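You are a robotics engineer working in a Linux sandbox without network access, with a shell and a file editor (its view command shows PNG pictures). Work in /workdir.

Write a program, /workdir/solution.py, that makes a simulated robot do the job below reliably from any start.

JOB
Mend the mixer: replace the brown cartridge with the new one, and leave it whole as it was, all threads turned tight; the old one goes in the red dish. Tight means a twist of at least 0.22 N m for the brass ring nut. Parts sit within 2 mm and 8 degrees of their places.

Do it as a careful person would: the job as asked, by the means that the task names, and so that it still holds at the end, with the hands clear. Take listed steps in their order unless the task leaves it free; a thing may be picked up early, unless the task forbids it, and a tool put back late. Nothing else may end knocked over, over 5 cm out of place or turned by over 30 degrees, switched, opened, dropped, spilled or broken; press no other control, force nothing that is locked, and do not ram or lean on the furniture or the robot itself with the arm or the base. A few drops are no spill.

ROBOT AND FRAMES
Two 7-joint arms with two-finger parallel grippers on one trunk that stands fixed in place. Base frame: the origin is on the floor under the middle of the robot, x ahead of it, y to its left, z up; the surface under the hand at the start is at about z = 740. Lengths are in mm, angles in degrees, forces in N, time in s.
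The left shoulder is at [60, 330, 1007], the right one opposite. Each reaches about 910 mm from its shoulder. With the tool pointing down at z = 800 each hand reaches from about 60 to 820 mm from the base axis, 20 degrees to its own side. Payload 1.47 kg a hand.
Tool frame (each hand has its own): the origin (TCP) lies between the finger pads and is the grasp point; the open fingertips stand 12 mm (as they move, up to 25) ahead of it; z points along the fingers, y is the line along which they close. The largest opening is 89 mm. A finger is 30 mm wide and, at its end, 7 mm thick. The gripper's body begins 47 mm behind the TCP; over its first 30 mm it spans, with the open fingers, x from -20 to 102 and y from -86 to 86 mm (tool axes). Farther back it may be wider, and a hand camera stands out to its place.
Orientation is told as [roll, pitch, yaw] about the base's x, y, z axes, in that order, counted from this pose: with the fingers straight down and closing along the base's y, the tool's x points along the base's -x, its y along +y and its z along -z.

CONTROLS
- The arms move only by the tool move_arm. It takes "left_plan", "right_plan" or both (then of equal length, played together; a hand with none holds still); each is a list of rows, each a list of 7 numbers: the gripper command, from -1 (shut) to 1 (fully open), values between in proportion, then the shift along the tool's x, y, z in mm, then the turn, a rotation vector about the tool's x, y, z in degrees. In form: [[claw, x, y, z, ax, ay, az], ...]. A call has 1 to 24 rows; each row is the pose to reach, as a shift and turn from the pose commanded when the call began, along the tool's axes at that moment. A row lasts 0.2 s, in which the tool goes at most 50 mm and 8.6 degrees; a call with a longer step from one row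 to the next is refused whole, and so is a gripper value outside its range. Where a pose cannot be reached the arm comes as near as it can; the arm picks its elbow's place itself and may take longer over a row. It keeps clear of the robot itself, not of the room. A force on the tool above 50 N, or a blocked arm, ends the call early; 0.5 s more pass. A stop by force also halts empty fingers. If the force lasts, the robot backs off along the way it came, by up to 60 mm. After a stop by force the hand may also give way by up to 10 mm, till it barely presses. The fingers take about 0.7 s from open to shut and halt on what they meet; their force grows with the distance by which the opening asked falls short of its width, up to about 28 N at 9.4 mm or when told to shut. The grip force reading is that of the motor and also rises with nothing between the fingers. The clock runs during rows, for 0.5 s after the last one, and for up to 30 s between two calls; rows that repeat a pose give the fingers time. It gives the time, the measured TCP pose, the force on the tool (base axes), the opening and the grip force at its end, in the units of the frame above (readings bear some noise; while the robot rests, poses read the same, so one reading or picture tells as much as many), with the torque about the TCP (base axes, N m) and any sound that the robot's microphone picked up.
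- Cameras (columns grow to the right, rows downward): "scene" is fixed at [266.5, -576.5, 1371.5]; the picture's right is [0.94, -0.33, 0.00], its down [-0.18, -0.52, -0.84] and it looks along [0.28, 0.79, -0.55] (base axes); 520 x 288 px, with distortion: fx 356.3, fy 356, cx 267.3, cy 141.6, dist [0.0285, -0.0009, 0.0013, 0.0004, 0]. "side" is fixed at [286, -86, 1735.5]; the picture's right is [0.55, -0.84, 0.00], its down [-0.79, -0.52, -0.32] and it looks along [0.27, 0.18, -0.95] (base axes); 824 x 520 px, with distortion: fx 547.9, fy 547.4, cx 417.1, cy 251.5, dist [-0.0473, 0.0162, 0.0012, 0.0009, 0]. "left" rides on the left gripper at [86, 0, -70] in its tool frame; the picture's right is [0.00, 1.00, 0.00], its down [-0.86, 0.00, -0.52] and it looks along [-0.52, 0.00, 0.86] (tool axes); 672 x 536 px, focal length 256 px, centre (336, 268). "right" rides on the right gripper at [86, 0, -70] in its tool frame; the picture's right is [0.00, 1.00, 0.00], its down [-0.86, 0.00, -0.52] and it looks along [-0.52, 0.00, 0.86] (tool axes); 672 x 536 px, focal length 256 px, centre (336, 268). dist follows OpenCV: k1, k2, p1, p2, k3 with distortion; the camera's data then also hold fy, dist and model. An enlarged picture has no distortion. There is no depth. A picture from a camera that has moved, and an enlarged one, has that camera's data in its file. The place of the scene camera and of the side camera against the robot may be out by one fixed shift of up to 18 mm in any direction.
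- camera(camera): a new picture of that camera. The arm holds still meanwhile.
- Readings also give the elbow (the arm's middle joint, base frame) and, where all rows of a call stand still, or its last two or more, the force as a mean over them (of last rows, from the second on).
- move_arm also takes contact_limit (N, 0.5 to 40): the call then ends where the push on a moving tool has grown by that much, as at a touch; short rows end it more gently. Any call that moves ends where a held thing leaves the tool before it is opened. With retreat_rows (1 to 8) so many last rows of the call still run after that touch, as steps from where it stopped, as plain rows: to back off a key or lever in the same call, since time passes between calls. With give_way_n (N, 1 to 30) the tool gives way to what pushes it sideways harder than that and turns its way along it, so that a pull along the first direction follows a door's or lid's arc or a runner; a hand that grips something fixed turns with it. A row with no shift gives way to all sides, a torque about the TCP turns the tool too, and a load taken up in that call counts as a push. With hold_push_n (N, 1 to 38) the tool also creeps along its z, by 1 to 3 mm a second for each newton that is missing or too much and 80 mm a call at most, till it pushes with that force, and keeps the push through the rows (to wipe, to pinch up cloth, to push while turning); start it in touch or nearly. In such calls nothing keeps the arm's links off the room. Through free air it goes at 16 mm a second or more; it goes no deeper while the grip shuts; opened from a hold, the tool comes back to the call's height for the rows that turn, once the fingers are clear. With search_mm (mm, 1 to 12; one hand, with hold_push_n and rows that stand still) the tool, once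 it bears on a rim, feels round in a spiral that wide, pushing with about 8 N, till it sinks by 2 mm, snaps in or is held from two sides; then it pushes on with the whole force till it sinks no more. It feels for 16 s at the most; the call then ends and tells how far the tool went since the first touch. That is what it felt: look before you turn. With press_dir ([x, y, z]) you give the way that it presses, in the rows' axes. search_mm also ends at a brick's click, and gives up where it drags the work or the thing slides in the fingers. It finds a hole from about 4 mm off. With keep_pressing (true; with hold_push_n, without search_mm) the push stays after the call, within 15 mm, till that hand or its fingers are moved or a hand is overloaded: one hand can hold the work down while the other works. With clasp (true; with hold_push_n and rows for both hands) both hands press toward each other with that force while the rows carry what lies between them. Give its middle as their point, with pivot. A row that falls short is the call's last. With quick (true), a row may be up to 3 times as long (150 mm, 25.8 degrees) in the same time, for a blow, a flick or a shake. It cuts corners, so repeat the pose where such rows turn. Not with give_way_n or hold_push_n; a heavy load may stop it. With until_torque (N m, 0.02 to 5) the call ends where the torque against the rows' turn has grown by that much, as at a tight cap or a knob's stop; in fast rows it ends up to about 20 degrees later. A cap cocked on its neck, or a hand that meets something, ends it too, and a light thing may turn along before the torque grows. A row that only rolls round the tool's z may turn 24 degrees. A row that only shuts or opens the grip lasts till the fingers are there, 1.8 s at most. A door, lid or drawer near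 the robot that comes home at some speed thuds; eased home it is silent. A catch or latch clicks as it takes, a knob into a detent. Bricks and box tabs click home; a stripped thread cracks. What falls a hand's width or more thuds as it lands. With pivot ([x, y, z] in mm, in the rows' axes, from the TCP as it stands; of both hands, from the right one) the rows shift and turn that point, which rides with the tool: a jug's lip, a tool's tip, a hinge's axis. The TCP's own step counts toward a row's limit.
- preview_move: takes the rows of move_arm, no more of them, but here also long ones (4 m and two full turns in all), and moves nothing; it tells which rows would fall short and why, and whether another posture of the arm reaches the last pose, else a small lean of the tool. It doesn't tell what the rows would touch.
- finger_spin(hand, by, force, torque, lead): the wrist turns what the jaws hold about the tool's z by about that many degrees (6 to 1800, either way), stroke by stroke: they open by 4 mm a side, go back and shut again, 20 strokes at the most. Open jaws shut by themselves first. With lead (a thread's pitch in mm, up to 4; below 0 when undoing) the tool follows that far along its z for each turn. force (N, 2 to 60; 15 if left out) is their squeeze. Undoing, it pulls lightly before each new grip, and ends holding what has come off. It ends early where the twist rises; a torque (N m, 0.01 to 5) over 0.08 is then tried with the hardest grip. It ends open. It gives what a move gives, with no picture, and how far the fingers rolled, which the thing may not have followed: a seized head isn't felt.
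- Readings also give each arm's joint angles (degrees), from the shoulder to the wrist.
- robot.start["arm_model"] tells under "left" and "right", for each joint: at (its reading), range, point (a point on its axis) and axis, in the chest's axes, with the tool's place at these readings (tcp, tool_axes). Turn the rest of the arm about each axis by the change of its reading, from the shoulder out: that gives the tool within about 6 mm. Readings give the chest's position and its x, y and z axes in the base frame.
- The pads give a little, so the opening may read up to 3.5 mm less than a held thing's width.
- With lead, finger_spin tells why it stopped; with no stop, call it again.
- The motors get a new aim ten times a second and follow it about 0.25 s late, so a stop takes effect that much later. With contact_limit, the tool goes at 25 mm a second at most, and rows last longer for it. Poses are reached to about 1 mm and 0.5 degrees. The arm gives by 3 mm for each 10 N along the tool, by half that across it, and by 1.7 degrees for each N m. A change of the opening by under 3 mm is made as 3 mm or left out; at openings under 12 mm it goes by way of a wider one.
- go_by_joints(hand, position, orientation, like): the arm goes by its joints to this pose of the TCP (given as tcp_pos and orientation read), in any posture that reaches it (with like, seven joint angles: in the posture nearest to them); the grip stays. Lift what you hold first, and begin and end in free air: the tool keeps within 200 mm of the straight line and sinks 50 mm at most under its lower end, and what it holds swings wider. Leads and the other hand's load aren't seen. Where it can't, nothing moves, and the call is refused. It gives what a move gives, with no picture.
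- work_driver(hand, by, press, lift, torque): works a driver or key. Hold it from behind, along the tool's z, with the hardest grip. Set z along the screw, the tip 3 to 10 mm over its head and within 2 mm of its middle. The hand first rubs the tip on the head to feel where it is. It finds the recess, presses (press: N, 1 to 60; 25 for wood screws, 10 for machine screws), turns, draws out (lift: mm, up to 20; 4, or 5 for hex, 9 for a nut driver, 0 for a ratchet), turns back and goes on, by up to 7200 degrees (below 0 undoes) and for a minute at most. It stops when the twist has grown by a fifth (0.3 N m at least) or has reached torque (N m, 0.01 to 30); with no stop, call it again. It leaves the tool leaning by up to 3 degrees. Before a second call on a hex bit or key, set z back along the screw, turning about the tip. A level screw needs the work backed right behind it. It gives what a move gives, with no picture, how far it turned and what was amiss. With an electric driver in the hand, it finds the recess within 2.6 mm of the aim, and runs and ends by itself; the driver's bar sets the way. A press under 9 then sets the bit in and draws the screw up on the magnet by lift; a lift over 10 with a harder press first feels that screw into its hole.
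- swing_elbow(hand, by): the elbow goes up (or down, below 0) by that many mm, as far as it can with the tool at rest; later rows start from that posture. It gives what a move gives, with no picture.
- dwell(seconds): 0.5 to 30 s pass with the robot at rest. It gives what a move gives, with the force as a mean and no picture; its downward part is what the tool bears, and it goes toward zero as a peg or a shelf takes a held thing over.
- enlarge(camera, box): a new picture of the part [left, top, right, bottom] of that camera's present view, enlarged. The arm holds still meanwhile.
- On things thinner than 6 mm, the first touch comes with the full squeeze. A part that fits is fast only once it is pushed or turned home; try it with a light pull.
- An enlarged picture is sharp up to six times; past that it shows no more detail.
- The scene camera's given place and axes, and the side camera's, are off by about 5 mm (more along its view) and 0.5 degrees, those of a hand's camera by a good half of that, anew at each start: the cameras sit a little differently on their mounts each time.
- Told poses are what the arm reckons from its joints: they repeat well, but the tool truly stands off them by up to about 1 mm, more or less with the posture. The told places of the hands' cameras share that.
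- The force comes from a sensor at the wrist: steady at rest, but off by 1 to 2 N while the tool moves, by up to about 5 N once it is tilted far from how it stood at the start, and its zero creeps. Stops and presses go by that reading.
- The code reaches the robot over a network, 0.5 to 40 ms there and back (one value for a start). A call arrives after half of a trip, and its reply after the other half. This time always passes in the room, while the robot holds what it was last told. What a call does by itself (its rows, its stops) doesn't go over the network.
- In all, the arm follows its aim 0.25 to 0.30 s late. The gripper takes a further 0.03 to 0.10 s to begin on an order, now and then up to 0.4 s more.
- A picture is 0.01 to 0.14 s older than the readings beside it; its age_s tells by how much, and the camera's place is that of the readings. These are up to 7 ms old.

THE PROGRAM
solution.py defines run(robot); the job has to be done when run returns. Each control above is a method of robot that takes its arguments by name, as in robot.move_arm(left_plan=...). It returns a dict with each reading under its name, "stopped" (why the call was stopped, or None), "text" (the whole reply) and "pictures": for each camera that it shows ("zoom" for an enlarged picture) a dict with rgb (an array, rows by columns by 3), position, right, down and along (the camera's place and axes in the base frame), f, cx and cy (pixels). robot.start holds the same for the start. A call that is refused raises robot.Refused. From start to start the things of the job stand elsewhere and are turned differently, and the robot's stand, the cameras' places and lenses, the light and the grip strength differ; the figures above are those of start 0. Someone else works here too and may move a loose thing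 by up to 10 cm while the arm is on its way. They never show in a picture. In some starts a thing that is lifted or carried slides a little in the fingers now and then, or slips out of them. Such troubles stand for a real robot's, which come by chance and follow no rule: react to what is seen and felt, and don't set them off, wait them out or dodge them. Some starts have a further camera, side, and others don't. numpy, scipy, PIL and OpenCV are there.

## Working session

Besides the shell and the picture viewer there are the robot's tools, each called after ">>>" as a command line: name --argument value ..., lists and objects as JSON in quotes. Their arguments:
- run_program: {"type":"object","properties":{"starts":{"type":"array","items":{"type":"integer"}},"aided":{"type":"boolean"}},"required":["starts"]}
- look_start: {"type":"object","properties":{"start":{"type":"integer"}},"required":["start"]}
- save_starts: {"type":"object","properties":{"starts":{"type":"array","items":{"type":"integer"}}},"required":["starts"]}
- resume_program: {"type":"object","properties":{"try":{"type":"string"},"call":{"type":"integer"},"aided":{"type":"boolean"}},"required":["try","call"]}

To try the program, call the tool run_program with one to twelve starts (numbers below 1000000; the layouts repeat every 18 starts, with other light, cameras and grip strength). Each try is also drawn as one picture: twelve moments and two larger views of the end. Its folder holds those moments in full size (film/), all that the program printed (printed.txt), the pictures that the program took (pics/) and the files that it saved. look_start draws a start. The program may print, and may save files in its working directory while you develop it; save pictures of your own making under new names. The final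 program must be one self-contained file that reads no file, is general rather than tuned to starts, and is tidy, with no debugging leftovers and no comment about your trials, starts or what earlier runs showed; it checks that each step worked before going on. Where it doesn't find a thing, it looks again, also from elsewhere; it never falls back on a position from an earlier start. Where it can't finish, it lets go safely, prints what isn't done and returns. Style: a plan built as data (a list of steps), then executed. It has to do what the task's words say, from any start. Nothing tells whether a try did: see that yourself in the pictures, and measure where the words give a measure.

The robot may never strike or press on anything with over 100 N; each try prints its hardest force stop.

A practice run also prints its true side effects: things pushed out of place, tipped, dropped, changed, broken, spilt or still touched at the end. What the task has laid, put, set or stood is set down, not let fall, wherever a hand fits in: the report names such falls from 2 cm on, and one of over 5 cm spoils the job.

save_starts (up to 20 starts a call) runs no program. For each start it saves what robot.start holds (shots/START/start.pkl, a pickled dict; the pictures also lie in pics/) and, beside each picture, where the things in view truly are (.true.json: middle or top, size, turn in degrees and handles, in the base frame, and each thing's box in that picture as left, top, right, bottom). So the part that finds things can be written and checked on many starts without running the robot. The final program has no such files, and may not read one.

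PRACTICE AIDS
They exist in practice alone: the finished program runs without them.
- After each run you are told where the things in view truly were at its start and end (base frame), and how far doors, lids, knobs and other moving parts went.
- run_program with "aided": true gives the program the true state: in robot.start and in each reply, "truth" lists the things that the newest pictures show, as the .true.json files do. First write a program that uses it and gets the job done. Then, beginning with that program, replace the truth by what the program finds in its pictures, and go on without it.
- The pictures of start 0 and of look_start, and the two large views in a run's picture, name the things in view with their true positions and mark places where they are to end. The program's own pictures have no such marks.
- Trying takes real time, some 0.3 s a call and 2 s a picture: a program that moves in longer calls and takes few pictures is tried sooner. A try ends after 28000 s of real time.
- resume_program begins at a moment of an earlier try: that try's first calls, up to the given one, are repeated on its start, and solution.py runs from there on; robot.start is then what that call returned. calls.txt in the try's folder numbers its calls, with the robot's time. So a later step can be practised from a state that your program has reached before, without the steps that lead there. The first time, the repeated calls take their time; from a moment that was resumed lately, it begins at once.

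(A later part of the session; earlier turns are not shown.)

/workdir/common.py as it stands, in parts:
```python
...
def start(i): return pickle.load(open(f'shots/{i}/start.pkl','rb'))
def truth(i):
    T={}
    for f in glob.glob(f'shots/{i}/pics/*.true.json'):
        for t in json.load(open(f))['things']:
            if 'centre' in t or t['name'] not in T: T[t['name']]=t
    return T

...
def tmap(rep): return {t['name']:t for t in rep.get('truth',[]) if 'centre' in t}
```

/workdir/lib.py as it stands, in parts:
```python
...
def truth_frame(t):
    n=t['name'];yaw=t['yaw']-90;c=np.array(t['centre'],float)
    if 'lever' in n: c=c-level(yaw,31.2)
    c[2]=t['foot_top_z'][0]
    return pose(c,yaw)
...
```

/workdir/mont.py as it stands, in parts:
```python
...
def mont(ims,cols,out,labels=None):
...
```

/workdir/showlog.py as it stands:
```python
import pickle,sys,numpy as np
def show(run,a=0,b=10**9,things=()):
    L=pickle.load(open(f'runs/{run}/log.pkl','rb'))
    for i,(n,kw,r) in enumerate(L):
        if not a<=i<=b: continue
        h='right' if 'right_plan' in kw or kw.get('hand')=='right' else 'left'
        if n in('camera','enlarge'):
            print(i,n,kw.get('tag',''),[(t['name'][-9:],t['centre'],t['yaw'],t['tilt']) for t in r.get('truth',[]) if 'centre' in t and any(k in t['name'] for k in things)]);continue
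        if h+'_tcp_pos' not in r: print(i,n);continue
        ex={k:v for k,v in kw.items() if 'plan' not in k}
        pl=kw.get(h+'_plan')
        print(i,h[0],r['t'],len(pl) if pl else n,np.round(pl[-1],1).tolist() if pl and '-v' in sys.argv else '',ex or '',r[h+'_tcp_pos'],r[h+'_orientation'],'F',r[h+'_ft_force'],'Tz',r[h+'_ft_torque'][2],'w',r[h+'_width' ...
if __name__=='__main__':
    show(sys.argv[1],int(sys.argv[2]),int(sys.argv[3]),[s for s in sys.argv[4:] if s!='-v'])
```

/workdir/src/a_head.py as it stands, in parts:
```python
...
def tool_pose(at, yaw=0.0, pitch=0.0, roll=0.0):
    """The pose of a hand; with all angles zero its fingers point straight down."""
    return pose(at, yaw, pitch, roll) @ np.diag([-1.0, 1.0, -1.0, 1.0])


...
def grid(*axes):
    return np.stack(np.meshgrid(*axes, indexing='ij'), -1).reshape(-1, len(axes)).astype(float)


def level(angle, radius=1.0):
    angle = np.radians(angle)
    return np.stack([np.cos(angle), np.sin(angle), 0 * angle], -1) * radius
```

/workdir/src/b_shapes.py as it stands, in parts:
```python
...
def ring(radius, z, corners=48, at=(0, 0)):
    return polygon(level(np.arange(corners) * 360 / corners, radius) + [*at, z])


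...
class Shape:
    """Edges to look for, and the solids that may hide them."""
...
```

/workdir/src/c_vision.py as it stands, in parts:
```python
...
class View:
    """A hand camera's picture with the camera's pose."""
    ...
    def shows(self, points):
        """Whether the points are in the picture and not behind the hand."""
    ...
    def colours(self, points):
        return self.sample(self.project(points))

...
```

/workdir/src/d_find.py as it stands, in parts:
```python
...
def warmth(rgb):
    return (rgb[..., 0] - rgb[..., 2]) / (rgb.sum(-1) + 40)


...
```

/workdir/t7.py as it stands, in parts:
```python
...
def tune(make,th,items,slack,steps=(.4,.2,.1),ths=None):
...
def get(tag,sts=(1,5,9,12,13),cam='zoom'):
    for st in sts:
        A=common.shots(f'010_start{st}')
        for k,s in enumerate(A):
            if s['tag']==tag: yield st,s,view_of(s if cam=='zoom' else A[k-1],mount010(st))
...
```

View /workdir/v/m.png

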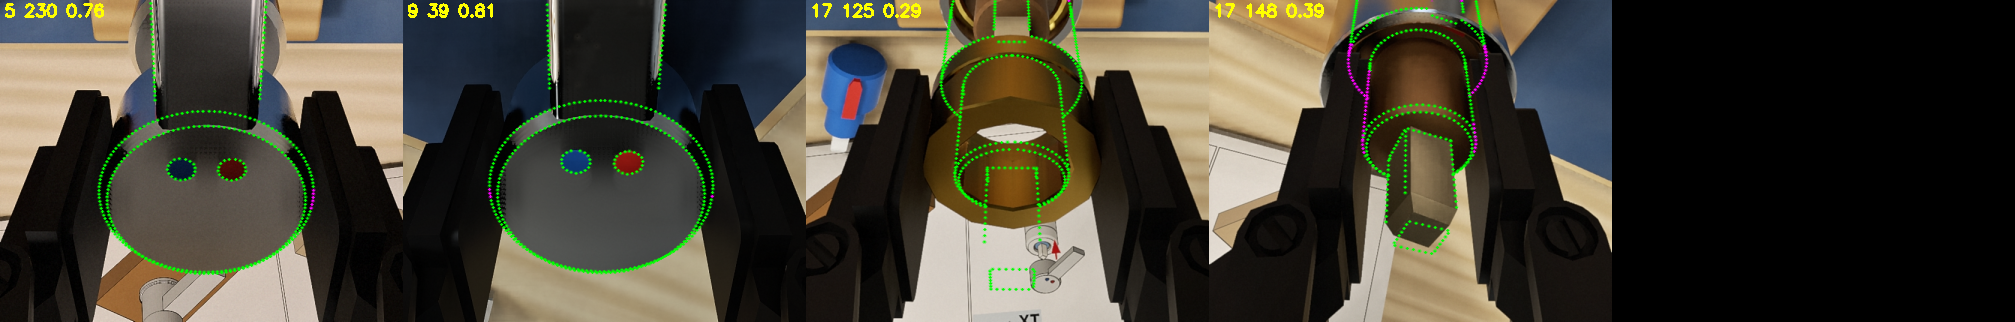

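```bash
cd /workdir; cat > t10.py <<'E'
from t7 import *
def nut(r1,z1,r2,z2,r3,z3): return Shape(ring(r1,z1,12)+ring(r2,z2,12)+ring(r3,z3),tubes=[(13.4,19.2,8,22),(13.4,20.3,0,8)])
it=[(v,truth_frame(common.tmap(s['rep'])['brass ring nut'])) for st,s,v in get('near brass ring nut',(1,5,8,12,13))]
it+=[(v,truth_frame(common.tmap(s['rep'])['brass ring nut'])) for st,s,v in get('held brass ring nut',(1,5,12)) if common.tmap(s['rep'])['brass ring nut']['foot_top_z'][0]==749]
o4=tune(nut,(12.8,22.6,19.6,22.6,20.3,8),it,(5,5,.02,.01,.01,5),steps=(.3,.2,.1))
ims=[o4[0],o4[2],o4[-1]]
for i in range(18):
    s=common.start(i);T=common.truth(i);ax=np.array(T['chrome dome cover']['centre']);out=[]
    for side in('left','right'):
        o=s[side+'_orientation'];v=View(s['pictures'][side],tool_pose(s[side+'_tcp_pos'],o[2],o[1],o[0]),CAMERA_MOUNT,89)
        t=T['new cartridge'];c=np.array(t['centre'],float)
        if t['tilt']<10: c[2]-=5
        else: c-=level(t['yaw']-90 if abs(t['yaw']-90)<45 else t['yaw']+90,18)
        if v.shows(c[None])[0]:
            b=v.colours(grid([-60,-20,20],[100,150,200],[0])+[ax[0],ax[1],749]);k=v.colours(c+grid([-5,0,5],[-5,0,5],[0]))
            out.append((side[0],np.median(b,0),round(float(np.median(warmth(b))),2),np.median(k,0),round(float(np.median(warmth(k))),2)))
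    print(i,*[' '.join(map(str,o)) for o in out],sep=' | ')
mont(ims,3,'v/m.png')
E
time python t10.py
```

```text
nut [12.7 22.3 19.9 22.6 20.2  7.6] score [0.96 0.96 0.96 0.96 0.96 0.92 0.93 0.89]
  d [[-0.57  0.29  1.79  0.25 -0.33 -0.84  0.28  0.23]
 [ 0.44  0.08  0.04 -0.51 -0.64  0.16  0.09  0.02]
 [-0.    0.   -0.   -0.   -0.   -0.    0.   -0.  ]] [ 0.07 -0.12 -0.75  0.69 -0.26  0.08 -0.15  0.13]
0 | l [ 93.79 121.78 172.63] -0.18 [ 22.3   73.6  156.68] -0.45 | r [ 77.   106.09 153.15] -0.2 [ 29.52  80.58 170.93] -0.43
1 | r [101.86 127.86 165.34] -0.15 [ 16.12  51.19 110.94] -0.44
2 | r [ 92.5  114.89 147.22] -0.14 [ 16.85  52.55 120.68] -0.44
3 | r [ 80.57  94.75 123.52] -0.12 [10.73 29.46 76.76] -0.41
4 | r [ 73.98  93.37 127.06] -0.16 [ 39.62  80.46 144.38] -0.34
5 | l [ 83.5   99.93 129.1 ] -0.13 [ 13.97  48.92 105.8 ] -0.44 | r [ 72.85  96.57 126.98] -0.17 [  9.58  44.87 101.89] -0.47
6 | r [ 79.52  99.76 131.45] -0.14 [ 43.24 102.72 188.45] -0.39
7 | l [ 88.83 115.58 156.84] -0.17 [ 15.06  56.05 129.16] -0.47 | r [ 84.19 110.72 149.11] -0.17 [ 45.84  99.62 170.  ] -0.36
8 | r [133.73 169.42 224.73] -0.16 [111.11 220.61 255.  ] -0.23
9 | r [19.02 30.89 41.91] -0.16 [ 4.63 20.85 50.34] -0.4
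10 | r [ 81.38 101.29 137.79] -0.16 [ 8.41 35.35 87.03] -0.46
11 | r [ 56.59  73.64 100.  ] -0.16 [ 34.54  80.97 150.46] -0.39
12 | r [ 78.05 100.55 133.5 ] -0.16 [ 5.95 28.22 79.25] -0.49
13 | r [ 79.53  94.92 120.88] -0.12 [10.38 36.56 90.56] -0.45
14 | r [ 63.1   84.58 116.99] -0.18 [ 20.    53.28 120.56] -0.43
15 | r [ 62.  83. 118.] -0.19 [ 17.78  63.25 148.48] -0.45
16 | l [ 64.83  82.12 104.09] -0.14 [ 13.19  49.01 100.5 ] -0.44 | r [ 63.97  81.82 106.  ] -0.15 [ 23.97  73.78 150.75] -0.44
17 | l [ 58.64  78.25 104.73] -0.15 [108.5   80.21 130.14] -0.06 | r [57.12 74.88 97.23] -0.15 [ 52.74 101.71 168.45] -0.32
real	0m6.837s
user	0m6.508s
sys	0m0.391s
```

View /workdir/v/m.png

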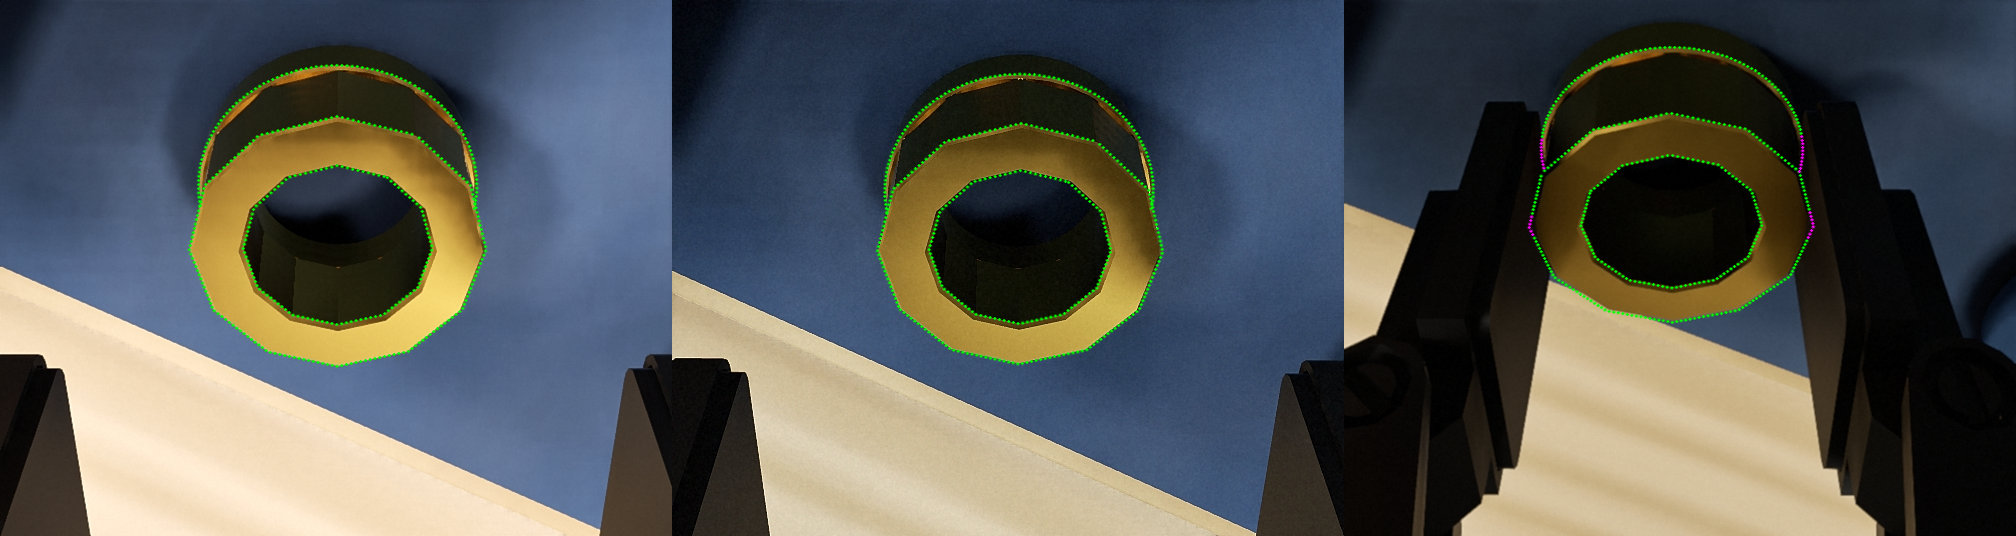

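```bash
cd /workdir; python showlog.py 010_start1 30 60 | cut -c1-220; python showlog.py 010_start1 145 180 | cut -c1-220; python - <<'E'
import pickle
L=pickle.load(open('/workdir/runs/010_start1/log.pkl','rb'))
print(L[5][2]['text']);print({k:v for k,v in L[5][2].items() if k not in('text','truth')})
print(L[40][2]['text'])
print(L[0][2]['arm_model']['left'])
E
```

```text
30 l 24.7 1   [677.2, 39.4, 906.5] [0.1, 0.2, -0.2] F [0.0, 0.1, 0.0] Tz 0.0 w 64.8  
31 l 26.8 2   [677.2, 39.7, 906.5] [0.1, 0.1, -0.1] F [0.0, 0.2, 0.0] Tz 0.0 w 44.8  
32 l 28.0 3   [676.8, 39.9, 917.8] [0.1, 0.1, -0.2] F [0.0, 0.1, -1.1] Tz 0.0 w 44.8  pop
33 l 28.9 1   [676.5, 40.1, 939.6] [0.1, 0.1, -0.1] F [-0.3, 0.2, -1.3] Tz 0.0 w 44.8  
34 camera  []
35 enlarge held chrome mixer lever []
36 l 31.7 6   [712.3, 259.1, 940.5] [0.1, 0.0, 30.1] F [-0.2, 0.1, -1.4] Tz 0.0 w 44.8  
37 l 33.9 4   [712.1, 260.2, 791.8] [0.1, 0.0, 30.1] F [-0.3, 0.1, -1.0] Tz 0.0 w 44.8  
38 camera  []
39 enlarge held chrome mixer lever []
40 l 36.0 7  {'contact_limit': 2.5} [711.8, 259.8, 777.4] [0.1, 0.0, 30.1] F [0.3, 0.0, 0.1] Tz -0.01 w 44.8 STOP the force on the tool change 
41 l 38.1 2   [711.9, 259.7, 776.3] [0.1, 0.0, 30.1] F [-0.4, -0.1, 0.1] Tz 0.0 w 65.2  
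42 l 39.9 5   [711.7, 260.3, 940.4] [0.1, 0.0, 30.1] F [-0.4, 0.0, 0.4] Tz 0.0 w 65.2  
43 l 41.6 6   [676.4, 40.7, 941.0] [0.1, -0.1, 0.1] F [-0.4, 0.1, 0.2] Tz 0.01 w 65.2  
44 camera  []
45 enlarge tap chrome dome cover []
46 l 42.7 2   [675.8, 40.7, 940.2] [0.0, 0.0, 0.1] F [-0.3, -0.2, 0.1] Tz 0.0 w 65.2  
47 l 43.8 2   [676.2, 41.2, 887.6] [0.0, 0.0, 0.1] F [-0.1, 0.2, -0.2] Tz 0.0 w 65.2  
48 l 45.2 2   [676.3, 41.1, 887.6] [-0.1, 0.0, -0.1] F [-0.5, 0.6, 0.4] Tz 0.0 w 47.2  pop
49 l 46.4 3   [676.2, 40.8, 899.0] [-0.1, 0.1, -0.2] F [-0.3, 0.2, -0.2] Tz -0.01 w 47.2  
50 l 47.3 2   [676.0, 41.1, 940.4] [-0.1, 0.0, -0.1] F [-0.3, -0.1, -0.2] Tz 0.01 w 47.2  
51 camera  []
52 enlarge held chrome dome cover []
53 l 49.6 4   [602.2, 165.6, 940.7] [0.0, 0.2, 29.9] F [-0.3, -0.2, -0.2] Tz 0.0 w 47.2  
54 l 51.1 4   [602.2, 165.1, 793.5] [-0.1, 0.2, 29.9] F [-0.4, 0.2, -0.3] Tz 0.01 w 47.2  
55 camera  []
56 enlarge held chrome dome cover []
57 l 53.2 7  {'contact_limit': 2.5} [602.4, 165.2, 779.6] [-0.1, 0.2, 29.9] F [0.1, 0.1, 0.4] Tz 0.0 w 47.2 STOP the force on the tool change 
58 l 55.2 2   [601.5, 165.6, 779.4] [-0.1, 0.2, 29.9] F [-0.1, 0.0, -0.1] Tz 0.0 w 64.4  
59 l 56.8 5   [601.2, 165.1, 939.9] [0.0, -0.4, 30.1] F [-1.0, -0.3, 0.2] Tz 0.02 w 64.4  
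60 l 58.1 4   [676.9, 40.6, 940.0] [0.1, 0.0, -0.1] F [-0.4, 0.2, 0.3] Tz 0.0 w 64.8  
145 l 157.7 1   [506.0, 89.9, 857.1] [0.0, 0.0, 29.8] F [-0.2, 0.4, 0.3] Tz 0.01 w 44.8  
146 l 160.3 10  {'contact_limit': 6} [506.0, 89.1, 807.1] [0.1, 0.0, 29.8] F [-0.5, -0.2, -0.2] Tz 0.01 w 44.8  
147 l 161.4 2   [506.0, 89.2, 807.2] [0.1, 0.0, 29.8] F [-0.4, -0.3, -0.1] Tz 0.0 w 23.9  
148 camera  []
149 enlarge held brown cartridge []
150 l 162.9 4   [505.9, 89.8, 941.2] [0.1, 0.0, 29.8] F [-0.7, 0.2, -0.3] Tz 0.01 w 23.9  
151 l 164.6 5   [677.4, 40.6, 940.1] [0.0, -0.2, 0.3] F [-0.5, -0.1, -1.0] Tz 0.01 w 23.9  
152 camera  []
153 enlarge held brown cartridge []
154 l 166.9 11  {'contact_limit': 6} [676.8, 40.1, 913.2] [0.0, -0.1, -0.2] F [-1.4, -0.2, -0.1] Tz 0.01 w 23.9 STOP the force on the tool change 
155 l 168.1 2   [677.0, 40.3, 913.4] [0.0, -0.2, -0.2] F [-0.7, -0.1, -0.2] Tz 0.01 w 44.8  
156 l 168.9 1   [677.2, 40.3, 938.2] [0.0, -0.1, -0.1] F [-0.5, 0.1, -0.9] Tz 0.01 w 44.8  
157 l 171.1 4   [711.6, 164.9, 939.4] [0.1, 0.0, 30.0] F [-0.5, 0.0, 0.1] Tz 0.01 w 44.8  
158 camera  []
159 enlarge far brass ring nut []
160 l 172.7 1   [712.7, 165.1, 939.4] [0.1, 0.0, 30.0] F [-0.7, 0.3, 0.0] Tz 0.01 w 44.8  
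161 l 173.9 2   [712.7, 165.3, 940.5] [0.1, 0.0, 30.0] F [-0.5, 0.0, -0.2] Tz 0.0 w 54.7  
162 l 175.2 3   [712.3, 166.1, 833.4] [0.2, 0.1, 30.0] F [-0.3, -0.1, 0.0] Tz 0.0 w 54.7  
163 camera  []
164 enlarge near brass ring nut []
165 l 176.1 1   [712.3, 165.7, 833.9] [0.1, 0.0, 30.0] F [-0.4, -0.2, -0.1] Tz 0.0 w 54.7  
166 l 178.7 10  {'contact_limit': 6} [712.2, 165.4, 783.5] [0.1, 0.0, 30.0] F [-0.6, 0.0, 0.1] Tz 0.01 w 54.7  
167 l 180.4 2   [712.2, 165.2, 783.7] [0.1, 0.0, 30.0] F [-0.6, -0.1, 0.2] Tz 0.01 w 38.0  
168 camera  []
169 enlarge held brass ring nut []
170 l 182.6 4   [713.1, 166.0, 938.9] [0.1, 0.0, 30.0] F [-0.6, 0.0, -0.7] Tz 0.01 w 38.0  
171 l 184.8 4   [676.8, 40.0, 939.7] [0.1, 0.1, 0.4] F [-0.6, -0.1, -0.5] Tz 0.01 w 38.0  
172 camera  []
173 enlarge held brass ring nut []
174 l 187.9 11  {'contact_limit': 6} [677.1, 39.5, 888.3] [0.2, 0.0, 0.4] F [-0.5, 0.1, 0.6] Tz -0.02 w 38.0 STOP the force on the tool change 
175 l 189.1 2   [677.3, 40.8, 888.3] [0.2, 0.0, 0.4] F [-0.4, -0.1, 0.0] Tz 0.01 w 51.7  
176 l 191.1 7   [677.3, 41.2, 888.3] [0.2, 0.0, 150.2] F [-0.6, 0.2, -0.2] Tz 0.01 w 51.7  
177 l 193.1 7   [676.9, 40.8, 889.4] [0.0, -0.2, -60.2] F [-0.6, -1.1, -0.1] Tz 0.0 w 51.7  
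178 l 194.3 2   [676.6, 40.4, 888.2] [-0.2, -0.2, -60.2] F [-0.5, -2.3, -0.2] Tz 0.02 w 38.3  
179 l 196.4 7   [677.6, 39.8, 887.7] [-0.1, 0.0, 164.5] F [3.1, -4.2, -0.1] Tz 0.04 w 38.3  
180 l 198.3 7   [676.2, 39.6, 887.2] [-0.1, 0.2, 29.4] F [-0.7, -4.1, -0.1] Tz 0.04 w 38.3  
left hand would fall short: row 1, 2 (row 1: the arm is stretched; short by 21.0 mm and 0.0 degrees; no clear posture reaches the last pose from here)
{'stopped': None, 'left hand would fall short': 'row 1, 2 (row 1: the arm is stretched; short by 21.0 mm and 0.0 degrees; no clear posture reaches the last pose from here)', 'pictures': {}}
t: 36.0
left_tcp_pos: [711.8, 259.8, 777.4]
left_orientation: [0.1, 0.0, 30.1]
left_ft_force: [0.3, 0.0, 0.1]
left_ft_torque: [0.03, -0.01, -0.01]
left_width: 44.8
left_grip_force: 27.9
left_joint angles: [25.7, 53.3, -29.2, 75.2, 27.3, 58.4, -157.8]
left_elbow: [307.1, 239.0, 1144.9]
right_tcp_pos: [330.2, -329.9, 1100.6]
right_orientation: [0.0, 0.1, 0.0]
right_ft_force: [0.1, 0.0, -0.5]
right_ft_torque: [0.0, 0.01, -0.01]
right_width: 88.7
right_grip_force: 0.1
right_joint angles: [47.3, -48.1, -27.5, 127.9, -20.2, 96.4, -154.1]
right_elbow: [-48.8, -483.9, 1237.1]
left joints allow a turn about the tool's z of: [50.0, -350.0]
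chest position: [-0.1, 0.1, 1007.0]
chest axes: [[1.0, 0.0, 0.0], [0.0, 1.0, 0.0], [0.0, 0.0, 1.0]]
stopped in row 7 (left hand): the force on the tool changed by as much as was asked; the commanded pose now lies on the row's line, as far along as the tool got
{'at': [63.31, -22.06, -23.3, 110.94, -8.53, 89.52, -138.39], 'range': [[-175.0, 175.0], [-116.0, 118.0], [-175.0, 175.0], [-3.0, 181.0], [-175.0, 175.0], [-95.0, 178.0], [-175.0, 175.0]], 'point': [[60.0, 330.0, 0.0], [60.0, 330.0, 0.0], [10.6, 428.3, 271.6], [49.2, 397.7, 289.7], [313.3, 178.3, 363.2], [313.3, 178.3, 363.2], [370.1, 127.9, 266.1]], 'axis': [[0.0, 0.0, -1.0], [0.8935, 0.4491, 0.0], [0.1687, -0.3356, -0.9268], [0.656, 0.74, -0.1485], [-0.7474, 0.6644, 0.0091], [0.6644, 0.7474, -0.0001], [0.0006, -0.0004, 1.0]], 'slides': [False, False, False, False, False, False, False], 'tcp': [370.0, 127.9, 116.3], 'tool_axes': [[-1.0, 0.0004, 0.0006], [0.0004, 1.0, 0.0004], [-0.0006, 0.0004, -1.0]]}
```

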